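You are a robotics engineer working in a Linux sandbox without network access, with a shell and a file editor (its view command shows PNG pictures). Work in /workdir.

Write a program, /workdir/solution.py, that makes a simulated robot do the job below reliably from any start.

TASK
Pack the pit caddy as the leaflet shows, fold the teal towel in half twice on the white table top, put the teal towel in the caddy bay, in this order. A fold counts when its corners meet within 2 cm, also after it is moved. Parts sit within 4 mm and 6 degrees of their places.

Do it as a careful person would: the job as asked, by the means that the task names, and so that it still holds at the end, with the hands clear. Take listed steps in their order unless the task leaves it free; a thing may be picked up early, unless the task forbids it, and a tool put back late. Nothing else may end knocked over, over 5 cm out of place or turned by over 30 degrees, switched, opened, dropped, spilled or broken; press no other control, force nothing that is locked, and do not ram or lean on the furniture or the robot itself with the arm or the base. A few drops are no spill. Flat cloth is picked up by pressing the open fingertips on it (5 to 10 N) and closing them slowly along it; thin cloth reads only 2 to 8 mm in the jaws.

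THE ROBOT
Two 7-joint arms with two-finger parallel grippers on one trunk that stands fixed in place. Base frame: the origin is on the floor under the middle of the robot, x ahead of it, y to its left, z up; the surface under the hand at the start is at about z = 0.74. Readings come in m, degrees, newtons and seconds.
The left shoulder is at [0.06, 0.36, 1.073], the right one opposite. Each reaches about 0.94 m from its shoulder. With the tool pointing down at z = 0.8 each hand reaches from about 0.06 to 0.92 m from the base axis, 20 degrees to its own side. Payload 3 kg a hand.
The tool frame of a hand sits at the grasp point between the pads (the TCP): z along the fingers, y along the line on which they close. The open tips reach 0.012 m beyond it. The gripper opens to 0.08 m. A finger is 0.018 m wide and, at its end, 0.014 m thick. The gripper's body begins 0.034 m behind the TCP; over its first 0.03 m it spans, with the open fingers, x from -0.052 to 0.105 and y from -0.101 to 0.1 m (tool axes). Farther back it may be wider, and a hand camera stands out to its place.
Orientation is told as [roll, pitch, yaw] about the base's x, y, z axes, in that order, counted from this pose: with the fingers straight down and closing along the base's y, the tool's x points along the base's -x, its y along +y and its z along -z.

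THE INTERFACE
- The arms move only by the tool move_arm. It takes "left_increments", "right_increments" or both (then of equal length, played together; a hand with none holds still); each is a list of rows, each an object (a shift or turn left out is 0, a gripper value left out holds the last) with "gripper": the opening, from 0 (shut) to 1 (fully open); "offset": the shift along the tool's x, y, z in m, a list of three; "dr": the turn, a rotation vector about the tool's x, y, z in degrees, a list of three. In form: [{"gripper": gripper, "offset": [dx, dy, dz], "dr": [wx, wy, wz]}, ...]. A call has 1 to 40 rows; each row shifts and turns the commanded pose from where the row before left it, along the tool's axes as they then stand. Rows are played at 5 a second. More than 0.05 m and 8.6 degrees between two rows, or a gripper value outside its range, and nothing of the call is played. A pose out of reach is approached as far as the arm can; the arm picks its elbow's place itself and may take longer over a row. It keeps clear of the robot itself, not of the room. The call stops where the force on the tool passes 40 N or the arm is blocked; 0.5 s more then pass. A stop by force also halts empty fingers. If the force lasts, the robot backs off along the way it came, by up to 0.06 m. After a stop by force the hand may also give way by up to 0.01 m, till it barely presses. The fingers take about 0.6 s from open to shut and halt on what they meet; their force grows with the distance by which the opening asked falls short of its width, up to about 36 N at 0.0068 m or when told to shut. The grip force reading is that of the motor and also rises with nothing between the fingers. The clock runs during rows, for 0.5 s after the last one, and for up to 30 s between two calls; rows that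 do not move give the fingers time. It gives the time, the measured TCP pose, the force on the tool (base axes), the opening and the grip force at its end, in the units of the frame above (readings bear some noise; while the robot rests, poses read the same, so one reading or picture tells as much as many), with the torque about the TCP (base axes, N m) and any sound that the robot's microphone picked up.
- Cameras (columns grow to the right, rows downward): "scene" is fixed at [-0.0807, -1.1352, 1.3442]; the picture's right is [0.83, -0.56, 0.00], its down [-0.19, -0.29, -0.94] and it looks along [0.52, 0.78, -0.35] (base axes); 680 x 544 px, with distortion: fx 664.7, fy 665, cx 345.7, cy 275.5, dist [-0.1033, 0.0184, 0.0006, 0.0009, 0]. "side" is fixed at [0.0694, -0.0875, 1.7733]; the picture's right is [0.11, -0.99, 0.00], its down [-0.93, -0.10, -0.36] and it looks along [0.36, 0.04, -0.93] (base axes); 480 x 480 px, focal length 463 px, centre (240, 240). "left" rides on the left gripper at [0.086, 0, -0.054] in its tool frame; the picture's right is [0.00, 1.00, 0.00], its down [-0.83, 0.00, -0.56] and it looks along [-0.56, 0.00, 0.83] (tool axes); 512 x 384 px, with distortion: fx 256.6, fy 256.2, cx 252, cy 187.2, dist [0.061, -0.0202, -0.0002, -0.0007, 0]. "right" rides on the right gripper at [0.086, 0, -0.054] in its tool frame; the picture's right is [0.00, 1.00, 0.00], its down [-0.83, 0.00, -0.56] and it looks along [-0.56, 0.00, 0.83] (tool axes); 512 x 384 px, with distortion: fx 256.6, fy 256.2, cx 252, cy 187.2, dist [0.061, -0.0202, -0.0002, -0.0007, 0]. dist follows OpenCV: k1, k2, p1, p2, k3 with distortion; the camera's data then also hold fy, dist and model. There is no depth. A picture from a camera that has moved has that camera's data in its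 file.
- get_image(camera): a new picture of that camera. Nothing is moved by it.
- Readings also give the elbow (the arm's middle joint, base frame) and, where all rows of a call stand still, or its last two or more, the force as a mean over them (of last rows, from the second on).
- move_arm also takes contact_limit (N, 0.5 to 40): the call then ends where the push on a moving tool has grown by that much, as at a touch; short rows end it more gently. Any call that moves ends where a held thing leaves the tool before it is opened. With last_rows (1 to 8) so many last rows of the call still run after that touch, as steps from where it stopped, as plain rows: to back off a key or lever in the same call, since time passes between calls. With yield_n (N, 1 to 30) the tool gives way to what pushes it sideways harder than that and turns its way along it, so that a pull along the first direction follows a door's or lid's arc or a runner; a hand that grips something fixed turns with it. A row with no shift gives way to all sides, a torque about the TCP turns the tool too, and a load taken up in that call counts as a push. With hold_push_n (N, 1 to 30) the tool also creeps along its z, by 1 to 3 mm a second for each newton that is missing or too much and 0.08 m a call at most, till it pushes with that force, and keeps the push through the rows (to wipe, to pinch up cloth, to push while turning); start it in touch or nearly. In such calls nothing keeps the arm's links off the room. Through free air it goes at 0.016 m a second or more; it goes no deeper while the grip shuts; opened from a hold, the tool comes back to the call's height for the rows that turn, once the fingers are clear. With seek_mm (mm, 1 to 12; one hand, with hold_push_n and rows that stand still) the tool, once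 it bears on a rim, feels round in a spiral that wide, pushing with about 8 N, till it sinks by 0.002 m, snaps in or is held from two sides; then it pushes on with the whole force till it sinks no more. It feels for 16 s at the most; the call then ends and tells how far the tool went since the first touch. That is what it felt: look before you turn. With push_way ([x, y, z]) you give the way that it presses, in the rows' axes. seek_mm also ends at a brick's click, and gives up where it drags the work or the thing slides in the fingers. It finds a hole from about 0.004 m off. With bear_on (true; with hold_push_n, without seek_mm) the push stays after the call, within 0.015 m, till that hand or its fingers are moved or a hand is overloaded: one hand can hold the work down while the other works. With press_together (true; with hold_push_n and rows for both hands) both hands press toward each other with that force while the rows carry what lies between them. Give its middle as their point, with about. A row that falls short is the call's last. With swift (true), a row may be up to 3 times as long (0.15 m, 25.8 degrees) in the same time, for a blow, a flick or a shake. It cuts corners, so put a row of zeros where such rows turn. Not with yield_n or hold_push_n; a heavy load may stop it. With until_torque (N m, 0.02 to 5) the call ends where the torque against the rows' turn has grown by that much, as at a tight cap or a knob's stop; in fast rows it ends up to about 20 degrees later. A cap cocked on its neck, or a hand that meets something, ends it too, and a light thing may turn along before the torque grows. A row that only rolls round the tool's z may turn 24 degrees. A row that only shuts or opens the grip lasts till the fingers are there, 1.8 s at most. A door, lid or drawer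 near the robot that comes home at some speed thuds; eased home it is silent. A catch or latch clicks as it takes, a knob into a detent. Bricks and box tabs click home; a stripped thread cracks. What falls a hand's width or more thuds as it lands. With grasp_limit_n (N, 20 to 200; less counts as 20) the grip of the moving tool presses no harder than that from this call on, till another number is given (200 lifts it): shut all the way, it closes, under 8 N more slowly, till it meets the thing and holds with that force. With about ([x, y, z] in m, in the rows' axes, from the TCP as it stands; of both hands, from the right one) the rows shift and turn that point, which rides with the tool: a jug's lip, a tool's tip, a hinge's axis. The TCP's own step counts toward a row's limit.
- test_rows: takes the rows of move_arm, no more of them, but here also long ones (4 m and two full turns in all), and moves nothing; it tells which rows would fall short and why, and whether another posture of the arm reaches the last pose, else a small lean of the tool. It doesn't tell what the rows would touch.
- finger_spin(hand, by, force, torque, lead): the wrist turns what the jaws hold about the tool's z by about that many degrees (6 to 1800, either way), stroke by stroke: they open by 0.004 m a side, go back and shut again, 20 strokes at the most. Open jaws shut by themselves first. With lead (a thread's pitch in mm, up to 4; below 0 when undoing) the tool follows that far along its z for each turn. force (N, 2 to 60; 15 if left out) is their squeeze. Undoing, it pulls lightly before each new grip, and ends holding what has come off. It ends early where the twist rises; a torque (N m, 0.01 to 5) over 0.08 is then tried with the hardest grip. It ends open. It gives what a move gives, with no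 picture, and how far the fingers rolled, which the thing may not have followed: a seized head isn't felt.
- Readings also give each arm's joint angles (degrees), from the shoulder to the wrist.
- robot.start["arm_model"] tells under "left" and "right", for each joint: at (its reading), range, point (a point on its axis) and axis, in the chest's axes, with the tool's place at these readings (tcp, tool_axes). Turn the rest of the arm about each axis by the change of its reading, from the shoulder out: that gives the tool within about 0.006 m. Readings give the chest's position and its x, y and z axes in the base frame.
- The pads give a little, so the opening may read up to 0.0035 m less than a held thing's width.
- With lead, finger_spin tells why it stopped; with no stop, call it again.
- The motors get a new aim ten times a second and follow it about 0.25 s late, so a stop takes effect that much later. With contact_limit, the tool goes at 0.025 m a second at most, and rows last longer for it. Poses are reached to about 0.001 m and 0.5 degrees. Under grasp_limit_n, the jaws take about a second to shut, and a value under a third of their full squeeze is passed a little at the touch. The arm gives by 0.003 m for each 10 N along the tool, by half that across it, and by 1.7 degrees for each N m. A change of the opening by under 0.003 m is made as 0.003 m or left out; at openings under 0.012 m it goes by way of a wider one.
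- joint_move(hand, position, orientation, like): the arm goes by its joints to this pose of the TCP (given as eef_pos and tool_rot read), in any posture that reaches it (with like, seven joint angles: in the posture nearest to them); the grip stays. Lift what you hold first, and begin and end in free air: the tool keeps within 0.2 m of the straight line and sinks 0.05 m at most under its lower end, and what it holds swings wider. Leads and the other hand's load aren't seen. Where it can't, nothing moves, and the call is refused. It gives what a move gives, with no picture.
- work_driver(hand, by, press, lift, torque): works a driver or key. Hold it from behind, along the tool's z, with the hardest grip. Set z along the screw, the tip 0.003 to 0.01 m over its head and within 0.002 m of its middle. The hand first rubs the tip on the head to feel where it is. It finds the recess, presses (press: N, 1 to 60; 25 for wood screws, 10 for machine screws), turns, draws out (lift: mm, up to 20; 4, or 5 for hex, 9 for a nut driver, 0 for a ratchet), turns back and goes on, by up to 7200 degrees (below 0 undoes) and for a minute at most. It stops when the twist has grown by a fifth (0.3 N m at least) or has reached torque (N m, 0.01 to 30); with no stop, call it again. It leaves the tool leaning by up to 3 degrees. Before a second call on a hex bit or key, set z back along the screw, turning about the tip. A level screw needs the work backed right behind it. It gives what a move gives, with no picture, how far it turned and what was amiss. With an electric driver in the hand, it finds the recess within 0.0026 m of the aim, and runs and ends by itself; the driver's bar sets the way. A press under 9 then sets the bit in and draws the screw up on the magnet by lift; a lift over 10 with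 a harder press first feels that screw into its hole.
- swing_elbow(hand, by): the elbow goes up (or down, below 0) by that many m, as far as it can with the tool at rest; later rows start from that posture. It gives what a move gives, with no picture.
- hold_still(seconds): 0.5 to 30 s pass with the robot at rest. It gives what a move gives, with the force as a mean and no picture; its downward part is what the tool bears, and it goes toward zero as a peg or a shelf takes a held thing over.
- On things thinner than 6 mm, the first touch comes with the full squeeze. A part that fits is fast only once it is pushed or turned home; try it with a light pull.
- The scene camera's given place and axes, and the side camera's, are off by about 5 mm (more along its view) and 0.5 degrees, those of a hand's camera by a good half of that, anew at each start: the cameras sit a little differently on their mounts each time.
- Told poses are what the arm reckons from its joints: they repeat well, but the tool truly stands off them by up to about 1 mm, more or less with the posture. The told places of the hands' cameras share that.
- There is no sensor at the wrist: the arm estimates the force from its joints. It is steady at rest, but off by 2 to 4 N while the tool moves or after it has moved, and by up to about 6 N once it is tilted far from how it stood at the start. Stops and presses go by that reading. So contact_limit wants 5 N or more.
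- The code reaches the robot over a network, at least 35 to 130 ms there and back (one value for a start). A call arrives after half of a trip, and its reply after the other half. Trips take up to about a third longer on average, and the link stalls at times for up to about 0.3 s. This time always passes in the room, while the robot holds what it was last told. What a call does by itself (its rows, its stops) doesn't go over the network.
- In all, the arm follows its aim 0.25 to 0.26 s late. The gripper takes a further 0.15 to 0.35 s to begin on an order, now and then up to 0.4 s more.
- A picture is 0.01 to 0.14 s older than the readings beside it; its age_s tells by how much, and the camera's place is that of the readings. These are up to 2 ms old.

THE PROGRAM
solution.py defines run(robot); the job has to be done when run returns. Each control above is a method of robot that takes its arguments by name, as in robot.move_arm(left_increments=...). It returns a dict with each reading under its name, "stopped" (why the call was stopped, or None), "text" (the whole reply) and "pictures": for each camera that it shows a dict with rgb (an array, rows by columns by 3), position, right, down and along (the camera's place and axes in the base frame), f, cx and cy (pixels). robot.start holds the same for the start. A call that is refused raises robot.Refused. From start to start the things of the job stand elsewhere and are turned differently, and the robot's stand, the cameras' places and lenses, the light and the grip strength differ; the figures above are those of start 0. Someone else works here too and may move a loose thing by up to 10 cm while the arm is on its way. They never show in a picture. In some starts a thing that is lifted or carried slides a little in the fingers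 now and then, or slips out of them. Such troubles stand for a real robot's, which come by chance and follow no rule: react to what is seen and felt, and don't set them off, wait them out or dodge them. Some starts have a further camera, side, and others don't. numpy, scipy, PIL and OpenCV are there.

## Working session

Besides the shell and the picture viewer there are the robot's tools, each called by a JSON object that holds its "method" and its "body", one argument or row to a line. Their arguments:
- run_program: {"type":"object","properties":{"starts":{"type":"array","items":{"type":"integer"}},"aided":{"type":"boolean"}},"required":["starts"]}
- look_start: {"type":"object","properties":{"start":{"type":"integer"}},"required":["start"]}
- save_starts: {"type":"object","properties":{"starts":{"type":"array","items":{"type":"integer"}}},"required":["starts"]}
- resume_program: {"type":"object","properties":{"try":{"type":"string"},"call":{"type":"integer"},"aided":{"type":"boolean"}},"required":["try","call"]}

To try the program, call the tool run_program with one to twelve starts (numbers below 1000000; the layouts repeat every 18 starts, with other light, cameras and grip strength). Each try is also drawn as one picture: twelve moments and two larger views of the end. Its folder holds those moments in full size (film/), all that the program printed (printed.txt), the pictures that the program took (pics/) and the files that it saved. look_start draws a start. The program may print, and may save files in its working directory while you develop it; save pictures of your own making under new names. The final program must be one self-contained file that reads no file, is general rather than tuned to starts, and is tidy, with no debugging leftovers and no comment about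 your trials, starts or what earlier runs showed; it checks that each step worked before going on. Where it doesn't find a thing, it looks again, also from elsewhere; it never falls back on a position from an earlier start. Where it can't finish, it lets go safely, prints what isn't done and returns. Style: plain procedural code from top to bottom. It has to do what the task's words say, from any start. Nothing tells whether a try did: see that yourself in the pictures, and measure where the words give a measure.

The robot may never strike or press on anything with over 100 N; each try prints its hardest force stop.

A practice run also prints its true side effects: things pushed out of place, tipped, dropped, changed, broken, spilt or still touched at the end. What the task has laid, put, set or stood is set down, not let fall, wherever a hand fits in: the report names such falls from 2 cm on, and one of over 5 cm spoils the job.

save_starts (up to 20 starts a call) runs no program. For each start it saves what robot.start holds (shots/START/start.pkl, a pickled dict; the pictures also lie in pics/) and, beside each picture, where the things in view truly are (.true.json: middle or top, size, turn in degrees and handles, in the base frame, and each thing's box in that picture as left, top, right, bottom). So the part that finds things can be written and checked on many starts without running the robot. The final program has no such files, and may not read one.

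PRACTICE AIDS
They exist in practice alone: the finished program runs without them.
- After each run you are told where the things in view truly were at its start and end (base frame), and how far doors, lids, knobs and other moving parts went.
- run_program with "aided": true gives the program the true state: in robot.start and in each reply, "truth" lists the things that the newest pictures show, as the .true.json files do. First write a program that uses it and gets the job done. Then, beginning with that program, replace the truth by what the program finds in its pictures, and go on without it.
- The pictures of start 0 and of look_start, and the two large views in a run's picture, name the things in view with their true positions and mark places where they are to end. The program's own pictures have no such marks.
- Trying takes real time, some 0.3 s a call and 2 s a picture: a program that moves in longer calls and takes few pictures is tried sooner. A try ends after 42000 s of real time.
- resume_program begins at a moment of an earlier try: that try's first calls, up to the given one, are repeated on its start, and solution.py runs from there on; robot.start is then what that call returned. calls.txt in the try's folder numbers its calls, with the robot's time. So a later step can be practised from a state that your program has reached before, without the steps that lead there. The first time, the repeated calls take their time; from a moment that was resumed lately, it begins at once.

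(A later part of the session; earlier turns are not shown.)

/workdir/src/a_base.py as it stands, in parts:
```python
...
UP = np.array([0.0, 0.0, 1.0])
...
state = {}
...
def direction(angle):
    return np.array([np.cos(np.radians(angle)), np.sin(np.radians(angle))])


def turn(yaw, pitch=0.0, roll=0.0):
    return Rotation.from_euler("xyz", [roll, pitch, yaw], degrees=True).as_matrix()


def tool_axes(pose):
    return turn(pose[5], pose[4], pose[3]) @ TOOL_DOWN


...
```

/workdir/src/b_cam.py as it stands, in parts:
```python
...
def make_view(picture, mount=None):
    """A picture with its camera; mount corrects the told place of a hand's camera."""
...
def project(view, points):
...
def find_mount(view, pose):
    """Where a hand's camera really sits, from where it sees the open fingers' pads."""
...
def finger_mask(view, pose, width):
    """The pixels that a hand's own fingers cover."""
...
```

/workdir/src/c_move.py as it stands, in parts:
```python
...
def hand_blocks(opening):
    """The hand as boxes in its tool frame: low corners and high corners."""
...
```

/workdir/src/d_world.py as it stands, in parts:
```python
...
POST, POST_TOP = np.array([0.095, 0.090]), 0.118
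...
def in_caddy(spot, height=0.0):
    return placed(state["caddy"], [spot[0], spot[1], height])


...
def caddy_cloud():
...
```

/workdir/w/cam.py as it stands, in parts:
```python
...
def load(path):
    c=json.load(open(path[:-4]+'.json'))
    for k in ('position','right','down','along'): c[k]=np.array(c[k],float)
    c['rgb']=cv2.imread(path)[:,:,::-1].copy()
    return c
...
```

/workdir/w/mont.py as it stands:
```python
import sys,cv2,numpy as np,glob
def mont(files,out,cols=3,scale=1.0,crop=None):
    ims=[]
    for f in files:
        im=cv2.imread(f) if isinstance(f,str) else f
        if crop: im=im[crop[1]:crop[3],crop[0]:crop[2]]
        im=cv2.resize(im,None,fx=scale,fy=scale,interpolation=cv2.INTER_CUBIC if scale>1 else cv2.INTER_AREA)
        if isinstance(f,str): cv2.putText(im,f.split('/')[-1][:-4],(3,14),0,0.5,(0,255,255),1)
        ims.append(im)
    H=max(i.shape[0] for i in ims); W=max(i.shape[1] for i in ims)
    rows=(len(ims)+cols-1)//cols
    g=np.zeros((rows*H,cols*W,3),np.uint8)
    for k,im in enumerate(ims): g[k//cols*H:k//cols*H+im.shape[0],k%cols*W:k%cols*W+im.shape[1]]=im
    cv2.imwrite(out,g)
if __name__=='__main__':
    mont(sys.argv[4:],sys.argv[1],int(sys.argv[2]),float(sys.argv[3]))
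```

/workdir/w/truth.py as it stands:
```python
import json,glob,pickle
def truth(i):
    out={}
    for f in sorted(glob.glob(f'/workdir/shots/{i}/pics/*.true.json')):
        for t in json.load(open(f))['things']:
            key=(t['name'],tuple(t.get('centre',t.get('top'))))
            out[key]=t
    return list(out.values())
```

```bash
cd /workdir; for d in $(ls -d runs/*|tail -2); do echo $d; cut -c1-260 $d/printed.txt; done
```

```text
runs/004_start0
11.6 PICK wheel white [ 0.401 -0.104  0.766  0.    38.    50.   ] 0.0155 stretch 0.578 [ 0.555  0.27   0.77   0.    38.    -0.   ] 0.0
18.1 down None [27.6, 39.2, 20.3, 117.3, 50.7, 33.6, 48.3]
20.5 width 0.057 20.9
25.0 in hand [-0.1 -0.2 -0.3] 0 0.057 -33.30000000000001
27.3 insert stopped in row 1 (left hand): the force on the tool changed by as much as was asked; the commanded pose now lies on the row's line, as far along as the tool got [  0.2  -0.5 107.4] [0.2, -2.4, -1.3] [4.8, 29.9, 3.9, 104.9, 3.6, 82.9, 7.1]
37.7 SEEK None ['stoppedNone', 't37.7', "left joints allow a turn about the tool's z of[250.0, -150.0]", 'the left tool went since the first touch[-0.0023, -0.0002, -0.0795]', 'pictures{}'] [-2.1 -0.8 27.8]
39.0 insert stopped in row 1 (left hand): the force on the tool changed by as much as was asked; the commanded pose now lies on the row's line, as far along as the tool got [-1.6 -0.6 21.3] [0.7, -1.7, -0.7]
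42.7 result [-2.  0.  0.] 0 147.0
45.4 PICK wheel white [ 3.81e-01 -9.00e-03  7.66e-01  0.00e+00  3.80e+01 -5.00e+01] 0.0138 stretch 0.633 [  0.555   0.27    0.795   0.     38.    -50.   ] 0.0048
52.0 down None [32.0, 42.5, 18.2, 106.0, -12.7, 72.3, 8.0]
54.4 width 0.0563 20.8
58.4 in hand [-0.1 -0.7 -0.1] 1 0.0563 -23.39999999999999
60.8 insert stopped in row 1 (left hand): the force on the tool changed by as much as was asked; the commanded pose now lies on the row's line, as far along as the tool got [-0.5 -0.1 81.4] [-1.1, -1.4, -0.2] [10.8, 26.9, 7.0, 110.9, -22.6, 77.6, -20.1]
70.0 SEEK None ['stoppedNone', 't70.0', "left joints allow a turn about the tool's z of[210.0, -190.0]", 'the left tool went since the first touch[0.0, 0.0006, -0.0798]', 'pictures{}'] [-0.5  0.6  1.7]
71.1 insert stopped in row 1 (left hand): the force on the tool changed by as much as was asked; the commanded pose now lies on the row's line, as far along as the tool got [-0.5  0.6 -0.4] [0.8, -1.6, -0.5]
74.7 result [-1.  1.  0.] 0 -73.0
77.6 PICK wheel white [ 5.22e-01 -6.90e-02  7.66e-01  0.00e+00  3.80e+01 -1.90e+02] 0.0146 stretch 0.547 [ 0.555  0.27   0.82   0.    38.    40.   ] 0.0038
87.9 down None [28.1, 41.4, 14.8, 111.7, -107.5, 26.8, -53.0]
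90.4 width 0.057 20.8
98.8 in hand [-0.9 -0.3  0.8] 0 0.057 69.89999999999998
101.2 insert stopped in row 1 (left hand): the force on the tool changed by as much as was asked; the commanded pose now lies on the row's line, as far along as the tool got [-1.   0.3 56.1] [0.2, -2.9, -3.2] [3.9, 24.9, -2.1, 114.5, 26.2, 72.8, 26.6]
122.6 SEEK None ['stoppedNone', 't122.6', "left joints allow a turn about the tool's z of[290.0, -100.0]", 'the left tool went since the first touch[-0.002, 0.0055, -0.0009]', 'pictures{}'] [-2.4  5.8 -1.3]
123.7 insert stopped in row 1 (left hand): the force on the tool changed by as much as was asked; the commanded pose now lies on the row's line, as far along as the tool got [-1.9  6.  -1.3] [-1.2, -6.0, -1.0]
127.5 result [-5.  4.  0.] 0 -86.0
130.6 PICK wheel white [ 6.14e-01 -2.30e-02  7.66e-01  0.00e+00  3.80e+01 -1.90e+02] 0.0043 stretch 0.578 [ 0.555  0.27   0.845  0.    38.    -0.   ] 0.0105
140.8 down None [21.4, 46.1, 11.8, 102.7, -106.8, 19.5, -61.8]
143.2 width 0.0573 21.4
150.6 in hand [-1.1  0.4  0.5] 0 0.0576 -65.0
152.9 insert stopped in row 1 (left hand): the force on the tool changed by as much as was asked; the commanded pose now lies on the row's line, as far along as the tool got [ 0.1  0.3 33.5] [-0.3, -1.7, -1.3] [7.7, 30.0, 0.7, 104.6, 4.9, 83.3, 6.2]
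163.8 SEEK stopped in row 3 (left hand): it sank and bears again, or is held from two sides; the commanded pose is now the measured one ['stoppedstopped in row 3 (left hand): it sank and bears again, or is held from two sides; the commanded pose is now the mea
164.9 insert stopped in row 1 (left hand): the force on the tool changed by as much as was asked; the commanded pose now lies on the row's line, as far along as the tool got [-3.4  6.7 -0.4] [-0.2, -2.5, -1.2]
168.7 result [-4.  6.  0.] 0 115.0
171.8 PICK pack short [ 6.29e-01 -1.12e-01  8.22e-01  0.00e+00  0.00e+00 -1.23e+02] 0.03 stretch 0.741 [  0.555   0.166   0.826   0.      0.    -90.   ] 0.011
180.5 down None [22.9, 54.8, 23.3, 75.8, -23.4, 54.0, -72.1]
182.9 width 0.047 21.9
187.1 in hand [-0.6  0.3  0.1] 0 0.047 0.19999999999998863
189.2 insert stopped in row 1 (left hand): the force on the tool changed by as much as was asked; the commanded pose now lies on the row's line, as far along as the tool got [ 0.1  0.3 30.1] [1.6, -2.2, -3.1] [1.8, 18.9, 18.9, 130.7, -12.0, 32.0, -59.7]
206.5 SEEK None ['stoppedNone', 't206.5', "left joints allow a turn about the tool's z of[180.0, -230.0]", 'the left tool went since the first touch[-0.005, -0.0001, -0.0007]', 'pictures{}'] [-4.5  0.1 29.4]
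207.5 insert stopped in row 1 (left hand): the force on the tool changed by as much as was asked; the commanded pose now lies on the row's line, as far along as the tool got [-4.8  1.2 29.4] [1.0, -2.2, -1.7]
211.1 result [-6.  1. 30.] 0 -90.0
215.2 PICK pack short [   0.52    -0.224    0.822    0.       0.    -136.   ] 0.03 stretch 0.745 [  0.555   0.124   0.826   0.      0.    -90.   ] 0.0105
224.1 down None [28.0, 59.1, 34.5, 73.7, -35.4, 57.6, -67.8]
226.4 width 0.047 21.7
230.9 in hand [-0.7  0.5  0.5] 0 0.047 -0.10000000000000853
233.1 insert stopped in row 1 (left hand): the force on the tool changed by as much as was asked; the commanded pose now lies on the row's line, as far along as the tool got [ 0.6  0.9 29.7] [-0.1, -1.8, -2.8] [-7.9, 23.8, 32.4, 126.7, -22.1, 34.8, -49.2]
250.1 SEEK None ['stoppedNone', 't250.1', "left joints allow a turn about the tool's z of[180.0, -220.0]", 'the left tool went since the first touch[-0.0002, 0.0054, -0.0007]', 'pictures{}'] [ 0.6  5.7 29.3]
251.2 insert stopped in row 1 (left hand): the force on the tool changed by as much as was asked; the commanded pose now lies on the row's line, as far along as the tool got [ 0.7  5.8 29. ] [-1.4, -1.0, -2.2]
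254.7 result [23.  7. 19.] 77 -89.0
258.8 PICK bottle purple [  0.53   -0.155   0.81    0.      0.    -50.   ] 0.03 stretch 0.699 [ 0.581  0.08   0.814  0.     0.    70.   ] 0.0055
265.6 down None [22.5, 50.7, 30.4, 89.5, -31.7, 48.3, 15.1]
267.2 width 0.017 22.2
273.0 in hand [ 0.1  0.6 -1.3] 0 0.017 61.900000000000006
275.2 insert stopped in row 1 (left hand): the force on the tool changed by as much as was asked; the commanded pose now lies on the row's line, as far along as the tool got [ 0.1  0.5 23.5] [0.8, -2.0, -0.7] [15.0, 28.0, 13.2, 118.1, -11.1, 35.1, 105.9]
291.4 SEEK stopped in row 3 (left hand): it sank and bears again, or is held from two sides; the commanded pose is now the measured one ['stoppedstopped in row 3 (left hand): it sank and bears again, or is held from two sides; the commanded pose is now the mea
292.5 insert stopped in row 1 (left hand): the force on the tool changed by as much as was asked; the commanded pose now lies on the row's line, as far along as the tool got [ 4.7  5.9 -0.4] [-0.6, -1.0, -0.2]
296.2 result [4. 7. 0.] 0 -50.0
299.6 PICK bottle green [  0.4    -0.232   0.81    0.      0.    -60.   ] 0.03 stretch 0.685 [ 0.529  0.08   0.814  0.     0.    40.   ] 0.0055
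306.3 down None [35.4, 48.1, 28.9, 93.5, -30.3, 46.4, 17.4]
308.5 width 0.017 21.7
314.0 in hand [-0.9  0.8 -1.2] 0 0.017 -88.1
316.2 insert stopped in row 1 (left hand): the force on the tool changed by as much as was asked; the commanded pose now lies on the row's line, as far along as the tool got [-0.1 -0.1 23.4] [0.3, -1.2, 0.2] [13.3, 22.9, 16.8, 127.5, -12.4, 31.3, 79.7]
333.2 SEEK None ['stoppedNone', 't333.2', "left joints allow a turn about the tool's z of[320.0, -90.0]", 'the left tool went since the first touch[-0.0005, 0.0054, -0.0002]', 'pictures{}'] [-0.6  5.5 23.4]
334.2 insert stopped in row 1 (left hand): the force on the tool changed by as much as was asked; the commanded pose now lies on the row's line, as far along as the tool got [-0.6  5.8 23.3] [1.2, -1.6, 0.7]
338.0 result [27. -8. 12.] 42 -29.0
340.7 PICK bottle yellow [0.663 0.083 0.81  0.    0.    0.   ] 0.0095 stretch 0.666 [0.581 0.21  0.814 0.    0.    0.   ] 0.0
347.1 down None [10.9, 41.7, 15.1, 99.6, -15.4, 40.8, 34.1]
348.7 width 0.017 22.3
353.7 in hand [ 0.   0.3 -0.3] 0 0.017 0.0
355.9 insert stopped in row 1 (left hand): the force on the tool changed by as much as was asked; the commanded pose now lies on the row's line, as far along as the tool got [ 0.2  0.8 24.2] [0.5, -2.9, -0.2] [1.7, 21.9, 13.6, 128.7, -10.1, 30.3, 23.1]
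367.1 SEEK stopped in row 3 (left hand): it sank and bears again, or is held from two sides; the commanded pose is now the measured one ['stoppedstopped in row 3 (left hand): it sank and bears again, or is held from two sides; the commanded pose is now the mea
368.3 insert stopped in row 1 (left hand): the force on the tool changed by as much as was asked; the commanded pose now lies on the row's line, as far along as the tool got [ 6.1  6.  16.7] [0.1, -2.1, -1.7]
371.8 result [2. 1. 0.] 0 -175.0
374.5 PICK bottle red [  0.305  -0.12    0.81    0.      0.    -60.   ] 0.03 stretch 0.542 [0.529 0.21  0.814 0.    0.    0.   ] 0.0
381.4 down None [30.6, 29.0, 30.1, 127.7, -29.5, 30.1, 23.6]
383.1 width 0.017 23.3
387.7 in hand [ 0.6  0.3 -1.4] 0 0.017 -22.099999999999994
390.1 insert stopped in row 1 (left hand): the force on the tool changed by as much as was asked; the commanded pose now lies on the row's line, as far along as the tool got [ 0.8  0.  20.6] [2.9, 0.0, -0.1] [-3.4, 16.8, 19.5, 138.7, -12.9, 25.7, 27.0]
407.2 SEEK None ['stoppedNone', 't407.2', "left joints allow a turn about the tool's z of[270.0, -140.0]", 'the left tool went since the first touch[0.0064, -0.0023, -0.0037]', 'pictures{}'] [ 7.1 -1.9 16.7]
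408.3 insert stopped in row 1 (left hand): the force on the tool changed by as much as was asked; the commanded pose now lies on the row's line, as far along as the tool got [ 6.7 -2.  16.8] [0.9, 1.0, 0.8]
411.7 result [ 5. -2. -1.] 4 164.0
runs/004_start3
11.7 PICK wheel white [  0.536   0.076   0.766   0.     38.    -30.   ] 0.0164 stretch 0.697 [ 0.555  0.57   0.77   0.    38.     0.   ] 0.0
19.1 down None [11.4, 53.1, 23.9, 87.9, -17.3, 81.9, 11.4]
20.8 width 0.0573 23.9
27.2 in hand [-0.1  0.4 -0.4] 0 0.0573 -60.900000000000006
29.6 insert stopped in row 1 (left hand): the force on the tool changed by as much as was asked; the commanded pose now lies on the row's line, as far along as the tool got [ -1.   -0.6 105.7] [0.8, -0.7, 0.0] [-25.3, 34.4, 7.6, 97.8, -15.0, 85.4, -11.3]
39.3 SEEK None ['stoppedNone', 't39.3', "left joints allow a turn about the tool's z of[220.0, -170.0]", 'the left tool went since the first touch[0.0005, -0.0009, -0.0796]', 'pictures{}'] [-0.3 -1.5 26.2]
40.5 insert stopped in row 1 (left hand): the force on the tool changed by as much as was asked; the commanded pose now lies on the row's line, as far along as the tool got [-0.1 -1.3 20.2] [-0.1, 0.0, 1.9]
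44.0 result [0. 0. 0.] 0 119.0
46.7 PICK wheel white [ 3.41e-01  3.60e-02  7.66e-01  0.00e+00  3.80e+01 -5.00e+01] 0.03 stretch 0.575 [  0.555   0.57    0.795   0.     38.    -50.   ] 0.0048
54.0 down None [18.8, 38.5, 30.1, 119.5, -19.9, 67.2, 14.2]
56.0 width 0.0567 24.5
61.2 in hand [-0.4  0.6  0.4] 1 0.0567 -54.900000000000006
66.8 insert stopped in row 3 (left hand): the force on the tool changed by as much as was asked; the commanded pose now lies on the row's line, as far along as the tool got [ 0.6 -0.4  0.2] [-1.2, -0.7, 1.2] [-19.2, 34.7, 5.7, 113.6, -43.9, 59.8, -31.7]
70.5 result [1. 0. 0.] 0 -105.0
73.2 no reach [   0.324    0.259    0.766    0.      38.    -150.   ] 0.2672784480595002
73.2 no reach [   0.324    0.259    0.766    0.      38.    -160.   ] 0.2498276059597768
73.2 no reach [   0.324    0.259    0.766    0.      38.    -170.   ] 0.23461376896729172
73.2 no reach [   0.324    0.259    0.766    0.      38.    -180.   ] 0.2226007022246329
73.2 no reach [   0.324    0.259    0.766    0.      38.    -190.   ] 0.21471627119415954
73.2 NO PLAN wheel white 5
75.6 no reach [   0.324    0.259    0.766    0.      38.    -150.   ] 0.2672784480595002
75.6 no reach [   0.324    0.259    0.766    0.      38.    -160.   ] 0.2498276059597768
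75.6 no reach [   0.324    0.259    0.766    0.      38.    -170.   ] 0.23461376896729172
75.6 no reach [   0.324    0.259    0.766    0.      38.    -180.   ] 0.2226007022246329
75.6 no reach [   0.324    0.259    0.766    0.      38.    -190.   ] 0.21471627119415954
75.6 NO PLAN wheel white 5
78.0 PICK pack short [  0.46    0.141   0.822   0.      0.    -29.   ] 0.03 stretch 0.458 [  0.555   0.466   0.826   0.      0.    -90.   ] 0.011
84.4 down None [4.2, 15.4, 21.8, 145.0, -15.6, 21.4, 10.8]
86.1 width 0.0471 24.4
90.5 in hand [-0.1  1.1  0.8] 0 0.0471 0.09999999999999432
93.8 insert stopped in row 2 (left hand): the force on the tool changed by as much as was asked; the commanded pose now lies on the row's line, as far along as the tool got [0.6 0.3 0.5] [0.6, -0.3, -2.0] [-12.3, 19.0, 0.3, 135.9, 0.0, 25.2, -102.1]
97.6 result [0. 0. 0.] 0 -90.0
101.5 PICK pack short [  0.647   0.335   0.822   0.      0.    -14.   ] 0.03 stretch 0.589 [ 0.555  0.424  0.826  0.     0.    90.   ] 0.0197
107.5 down None [-4.6, 29.2, 6.8, 118.8, -6.2, 32.2, -7.2]
109.3 width 0.0471 23.9
115.0 in hand [-0.3  0.   0.1] 0 0.0471 0.0
118.4 insert stopped in row 1 (left hand): the force on the tool changed by as much as was asked; the commanded pose now lies on the row's line, as far along as the tool got [ 0.3 -0.2 -0.7] [0.2, 1.1, -0.4] [-5.4, 18.3, -1.7, 137.1, 1.1, 24.7, 82.0]
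122.2 result [1. 0. 0.] 0 90.0
125.9 PICK bottle purple [  0.583   0.223   0.81    0.      0.    -10.   ] 0.03 stretch 0.543 [  0.581   0.38    0.814   0.      0.    -40.   ] 0.0086
132.6 down None [8.9, 25.0, 5.3, 128.7, -5.3, 26.3, 8.3]
133.8 width 0.0171 24.2
137.4 in hand [ 0.   1.2 -0.6] 0 0.0171 48.80000000000001
140.5 insert stopped in row 1 (left hand): the force on the tool changed by as much as was asked; the commanded pose now lies on the row's line, as far along as the tool got [ 0.5  0.1 -0.5] [0.1, 0.1, -0.1] [-3.0, 22.2, 0.8, 132.7, -0.6, 24.9, -41.4]
143.9 result [0. 0. 0.] 0 -171.0
146.7 PICK bottle green [  0.428   0.277   0.81    0.      0.    -10.   ] 0.0165 stretch 0.381 [ 0.529  0.38   0.814  0.     0.    30.   ] 0.0085
153.2 down None [5.1, 7.9, 6.6, 159.6, -4.1, 12.7, 5.5]
154.5 width 0.0171 23.8
158.3 in hand [ 0.3  0.2 -3.6] 0 0.0168 78.19999999999999
161.4 insert stopped in row 1 (left hand): the force on the tool changed by as much as was asked; the commanded pose now lies on the row's line, as far along as the tool got [ 0.4  0.1 -0.5] [0.9, 0.3, 1.2] [-6.0, 16.2, 3.2, 142.9, -2.4, 21.1, 29.1]
164.8 result [0. 0. 0.] 0 108.0
167.5 PICK bottle yellow [  0.658   0.223   0.81    0.      0.    -10.   ] 0.03 stretch 0.616 [ 0.581  0.51   0.814  0.     0.    60.   ] 0.012
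173.6 down None [5.3, 34.0, 7.6, 112.4, -7.4, 34.1, 7.7]
175.0 width 0.0171 23.4
179.9 in hand [ 0.  -0.1  0.1] 0 0.0171 -60.0
183.1 insert stopped in row 1 (left hand): the force on the tool changed by as much as was asked; the commanded pose now lies on the row's line, as far along as the tool got [ 0.4  0.1 -0.3] [-0.8, -0.1, -0.4] [-9.6, 24.8, -6.0, 128.4, 5.2, 27.0, 40.3]
186.3 result [0. 0. 0.] 0 0.0
189.4 PICK bottle red [  0.393   0.187   0.81    0.      0.    -30.   ] 0.03 stretch 0.379 [  0.529   0.51    0.814   0.      0.    -60.   ] 0.0111
195.6 down None [13.6, 7.8, 12.2, 159.8, -6.5, 12.8, 2.1]
196.8 width 0.0171 24.1
201.4 in hand [ 0.2  0.9 -4.7] 0 0.0168 -11.0
204.4 insert stopped in row 1 (left hand): the force on the tool changed by as much as was asked; the commanded pose now lies on the row's line, as far along as the tool got [ 0.3 -0.1  0. ] [-0.3, 1.1, 0.3] [-4.0, 18.9, -12.3, 138.3, 9.6, 23.6, -84.4]
207.9 result [0. 0. 0.] 0 -71.0
```

```bash
cd /workdir
grep -v 'move_arm$\|get_image$\|test_rows$' runs/004_start3/calls.txt | cut -c1-150| head; ls runs/004_start3 | head -8; ls runs/004_start3/film
cat > w/lib.py <<'E'
import pickle,glob,sys,os,json
sys.path.insert(0,'/workdir/w')
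from mont import mont
from truth import truth
for _f in sorted(glob.glob('/workdir/src/*.py')): exec(compile(open(_f).read(),_f,'exec'))
def snaps(d):
    out=[]
    for f in sorted(glob.glob(d+'/snap_*.pkl')):
        s=pickle.load(open(f,'rb')); s['pic']['rgb']=cv2.imdecode(s['png'],1); s['file']=f; out.append(s)
    return out
E
python3 - <<'E'
exec(open('w/lib.py').read())
state.update(table=0.74,caddy=np.array([0.46,0.18,0]))
cl=caddy_cloud(); low,high=hand_blocks(0.064)
for y in range(-180,180,15):
    pose=np.r_[in_caddy(POST,0.004+0.026),0,38,y]
    local=(cl-pose[:3])@tool_axes(pose)
    o=np.maximum(np.maximum(low-local[:,None],local[:,None]-high),0)
    print(y,(np.sqrt((o**2).sum(2)).min(0)*1000).round().astype(int).clip(0,30))
S=snaps('runs/004_start3')
print([(i,s['tag']) for i,s in enumerate(S)][:60])
pick=[0,1,2,3,4,5]+[i for i,s in enumerate(S) if s['tag']=='held'][2:5]+[i for i,s in enumerate(S) if s['tag']=='near'][2:5]
mont([S[i]['pic']['rgb'][:,:,::-1] for i in pick],'w/a.png',3,1)
E
```

```text
calls.txt
film
film.png
pics
printed.txt
snap_001.pkl
snap_002.pkl
snap_003.pkl
00_0s.png
01_19s.png
02_39s.png
03_60s.png
04_78s.png
05_91s.png
06_108s.png
07_120s.png
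08_142s.png
09_168s.png
10_189s.png
11_212s.png
-180 [ 4  8  4 16  1 30 30  2  0  1  0  9  3]
-165 [ 4  8  5 16  1 30 30  0  0  5  0 10  1]
-150 [ 4  9  1 16  2 30 30  0  0  2  0  9  1]
-135 [ 4  9  1 17  2 30 30  1  0  1  0  9  1]
-120 [ 4  9  0 16  2 30 30  2  2  4  0  7  1]
-105 [ 4  8  3 16  1 30 30  1  2  0  0  2  2]
-90 [ 4  8  8 16  1 30 30  2  3  0  0  2  2]
-75 [ 4  8  3 16  1 30 30  1  2  0  0  2  2]
-60 [ 4  9  0 16  2 30 30  0  3  0  5  2  8]
-45 [ 4  9  1 17  2 30 30  0  1  0  1  2  9]
-30 [ 4  9  0 16  2 30 30  0  0  0  2  2  9]
-15 [ 4  8  6 16  1 30 30  0  0  0  5  3 10]
0 [ 4  8 12 16  1 30 30  0  2  0  1  1  9]
15 [ 4  8  7 16  1 30 30  0  0  0  2  2  9]
30 [ 4  9  5 16  2 30 30  0  0  0  4  2  4]
45 [ 4  9  5 17  2 30 30  0  1  0  0  2  2]
60 [ 4  9  8 16  2 30 30  2  3  0  0  1  2]
75 [ 4  8 15 16  1 30 30  2  1  0  0  1  2]
90 [ 4  8 22 16  1 30 30  3  2  0  0  2  2]
105 [ 4  8 15 16  1 30 30  2  1  0  0  2  1]
120 [ 4  9  7 16  2 30 30  4  1  0  0  1  2]
135 [ 4  9  1 17  2 30 30  1  0  0  0  1  1]
150 [ 4  9  1 16  2 30 30  0  0  4  0  5  2]
165 [ 4  8  0 16  1 30 30  0  0  2  0  9  1]
[(0, 'first'), (1, 'first'), (2, 'caddy'), (3, 'caddy'), (4, 'survey'), (5, 'survey'), (6, 'above'), (7, 'near'), (8, 'held'), (9, 'after'), (10, 'survey'), (11, 'survey'), (12, 'above'), (13, 'near'), (14, 'held'), (15, 'after'), (16, 'survey'), (17, 'survey'), (18, 'survey'), (19, 'survey'), (20, 'survey'), (21, 'survey'), (22, 'above'), (23, 'near'), (24, 'held'), (25, 'after'), (26, 'survey'), (27, 'survey'), (28, 'above'), (29, 'near'), (30, 'held'), (31, 'after'), (32, 'survey'), (33, 'survey'), (34, 'above'), (35, 'near'), (36, 'held'), (37, 'after'), (38, 'survey'), (39, 'survey'), (40, 'above'), (41, 'near'), (42, 'held'), (43, 'after'), (44, 'survey'), (45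, 'survey'), (46, 'above'), (47, 'near'), (48, 'held'), (49, 'after'), (50, 'survey'), (51, 'survey'), (52, 'above'), (53, 'near'), (54, 'held'), (55, 'after'), (56, 'end')]
```

View /workdir/w/a.png

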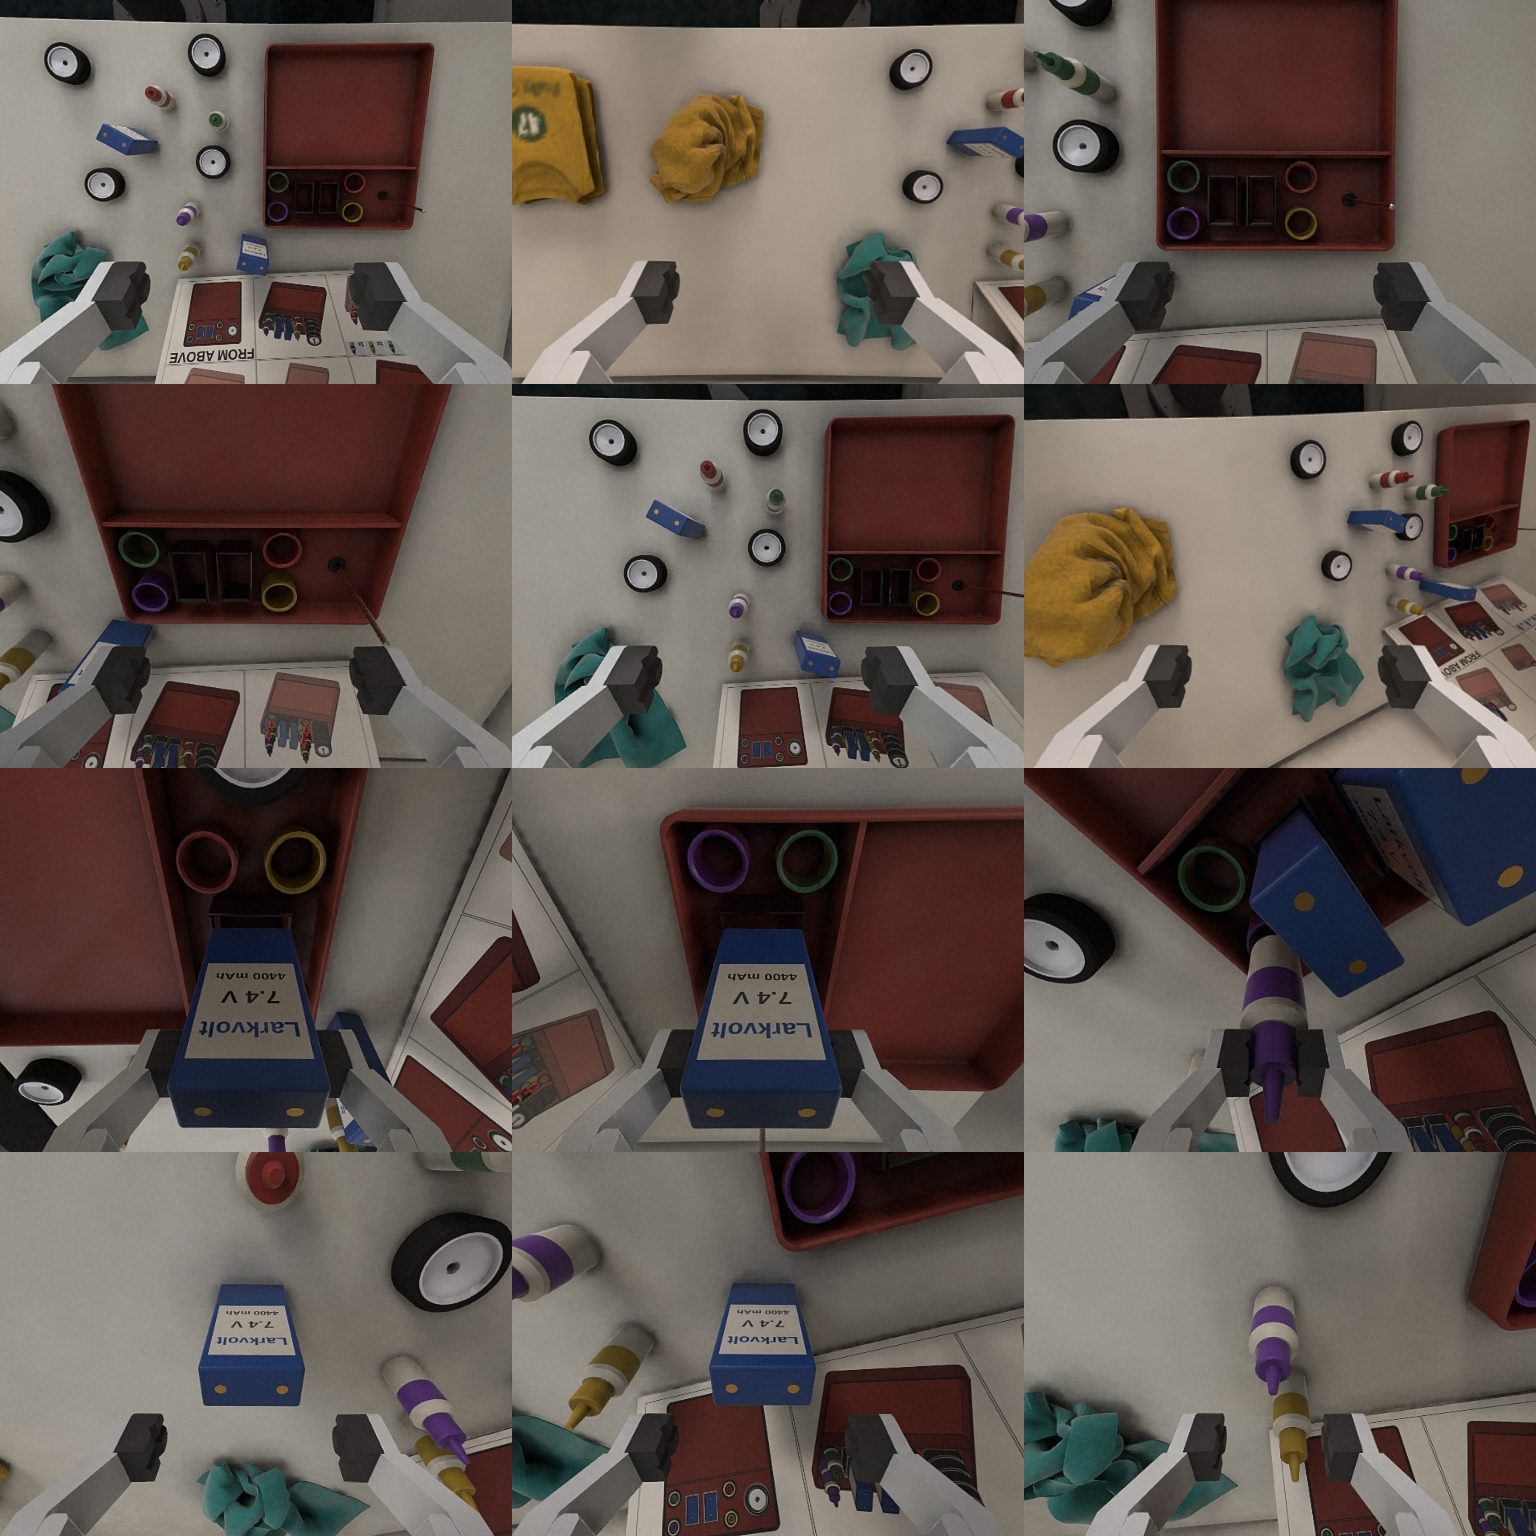

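```bash
cd /workdir; cat >> w/lib.py <<'E'
def views_of(S):
    mounts={}
    for s in S:
        if s['hand'] not in mounts:
            mounts[s['hand']]=find_mount(make_view(s['pic']),s['pose'])[0]
        v=make_view(s['pic'],mounts[s['hand']]); v['pose']=s['pose']; v['hidden']=finger_mask(v,s['pose'],s['width']); s['view']=v
    return mounts
def plane(v,o,a,b,na,nb,res,gamma=1):
    P=np.array(o)+np.arange(nb)[:,None,None]*res*np.array(b)+np.arange(na)[None,:,None]*res*np.array(a)
    uv=project(v,P).astype(np.float32); im=cv2.remap(v['rgb'],uv[...,0],uv[...,1],cv2.INTER_CUBIC)[:,:,::-1]
    return np.uint8(255*np.clip(im*0.7,0,1)**gamma).copy()
def as_part(t):
    kind='wheel' if 'wheel' in t['name'] else 'pack' if 'pack' in t['name'] else 'bottle' if 'bottle' in t['name'] else None
    if kind is None: return None
    return dict(kind=kind,colour={'wheel':'dark','pack':'blue'}.get(kind,t['name'].split()[0]),foot=np.r_[t['centre'][:2],t['foot_top_z'][0]],axes=turn(t['yaw']),yaw=t['yaw'],tilt=t['tilt'])
def draw(v,edges,scale=2):
    im=cv2.resize(np.uint8(255*np.clip(v['rgb'][:,:,::-1]*.7,0,1)**.7),None,fx=scale,fy=scale,interpolation=cv2.INTER_CUBIC)
    for e in edges:
        for q in e[0]: cv2.circle(im,tuple(np.round((q+.5)*scale-.5).astype(int)),1,(0,255,255),-1)
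    return im
E
python3 - <<'E'
exec(open('w/lib.py').read())
S=snaps('runs/004_start3'); print(views_of(S))
N={t['name']:t for t in S[0]['truth']}; l=N['leaflet']; a=l['yaw']+90; f=np.r_[direction(a),0]; r=np.r_[direction(a-90),0]
o=np.r_[l['centre'][:2],0.74]-0.0965*f
ims=[]
for sl in (25,30):
  up=f*np.sin(np.radians(sl))+UP*np.cos(np.radians(sl))
  A=[plane(S[i]['view'],o-r*0.22+up*0.2,r,-up,880,440,0.0005) for i in (0,3)]
  ims.append(np.uint8((A[0].astype(int)+A[1])//2))
p=[p for p in map(as_part,S[23]['truth']) if p and p['kind']=='pack' and abs(p['foot'][0]-.46)<.01][0]
X,Y=p['axes'][:,0],p['axes'][:,1]
a=plane(S[23]['view'],p['foot']-X*0.0125+Y*0.03+UP*0.1,-Y,-UP,240,440,0.00025)
b=plane(S[23]['view'],p['foot']+X*0.03+Y*0.03+UP*0.096,-Y,-X,240,440,0.00025)
w=[p for p in map(as_part,S[7]['truth']) if p and p['kind']=='wheel' and abs(p['foot'][0]-.536)<.01][0]
c=plane(S[7]['view'],w['foot']+[.04,.04,.025],[0,-1,0],[-1,0,0],400,440,0.0002)
ims.append(np.hstack([a,b,c]))
ims.append(plane(S[2]['view'],[.46+.16,.48+.14,.769],[0,-1,0],[-1,0,0],880,440,1/3000,.6))
mont(ims,'w/a.png',2,1)
E
```

```text
{'left': array([ 0.00099329,  0.00206823,  0.00147518,  0.        ,  0.        ,
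       -0.36864082]), 'right': array([-0.00414346, -0.00105229, -0.00643529,  0.        ,  0.        ,
       -0.24812681])}
```

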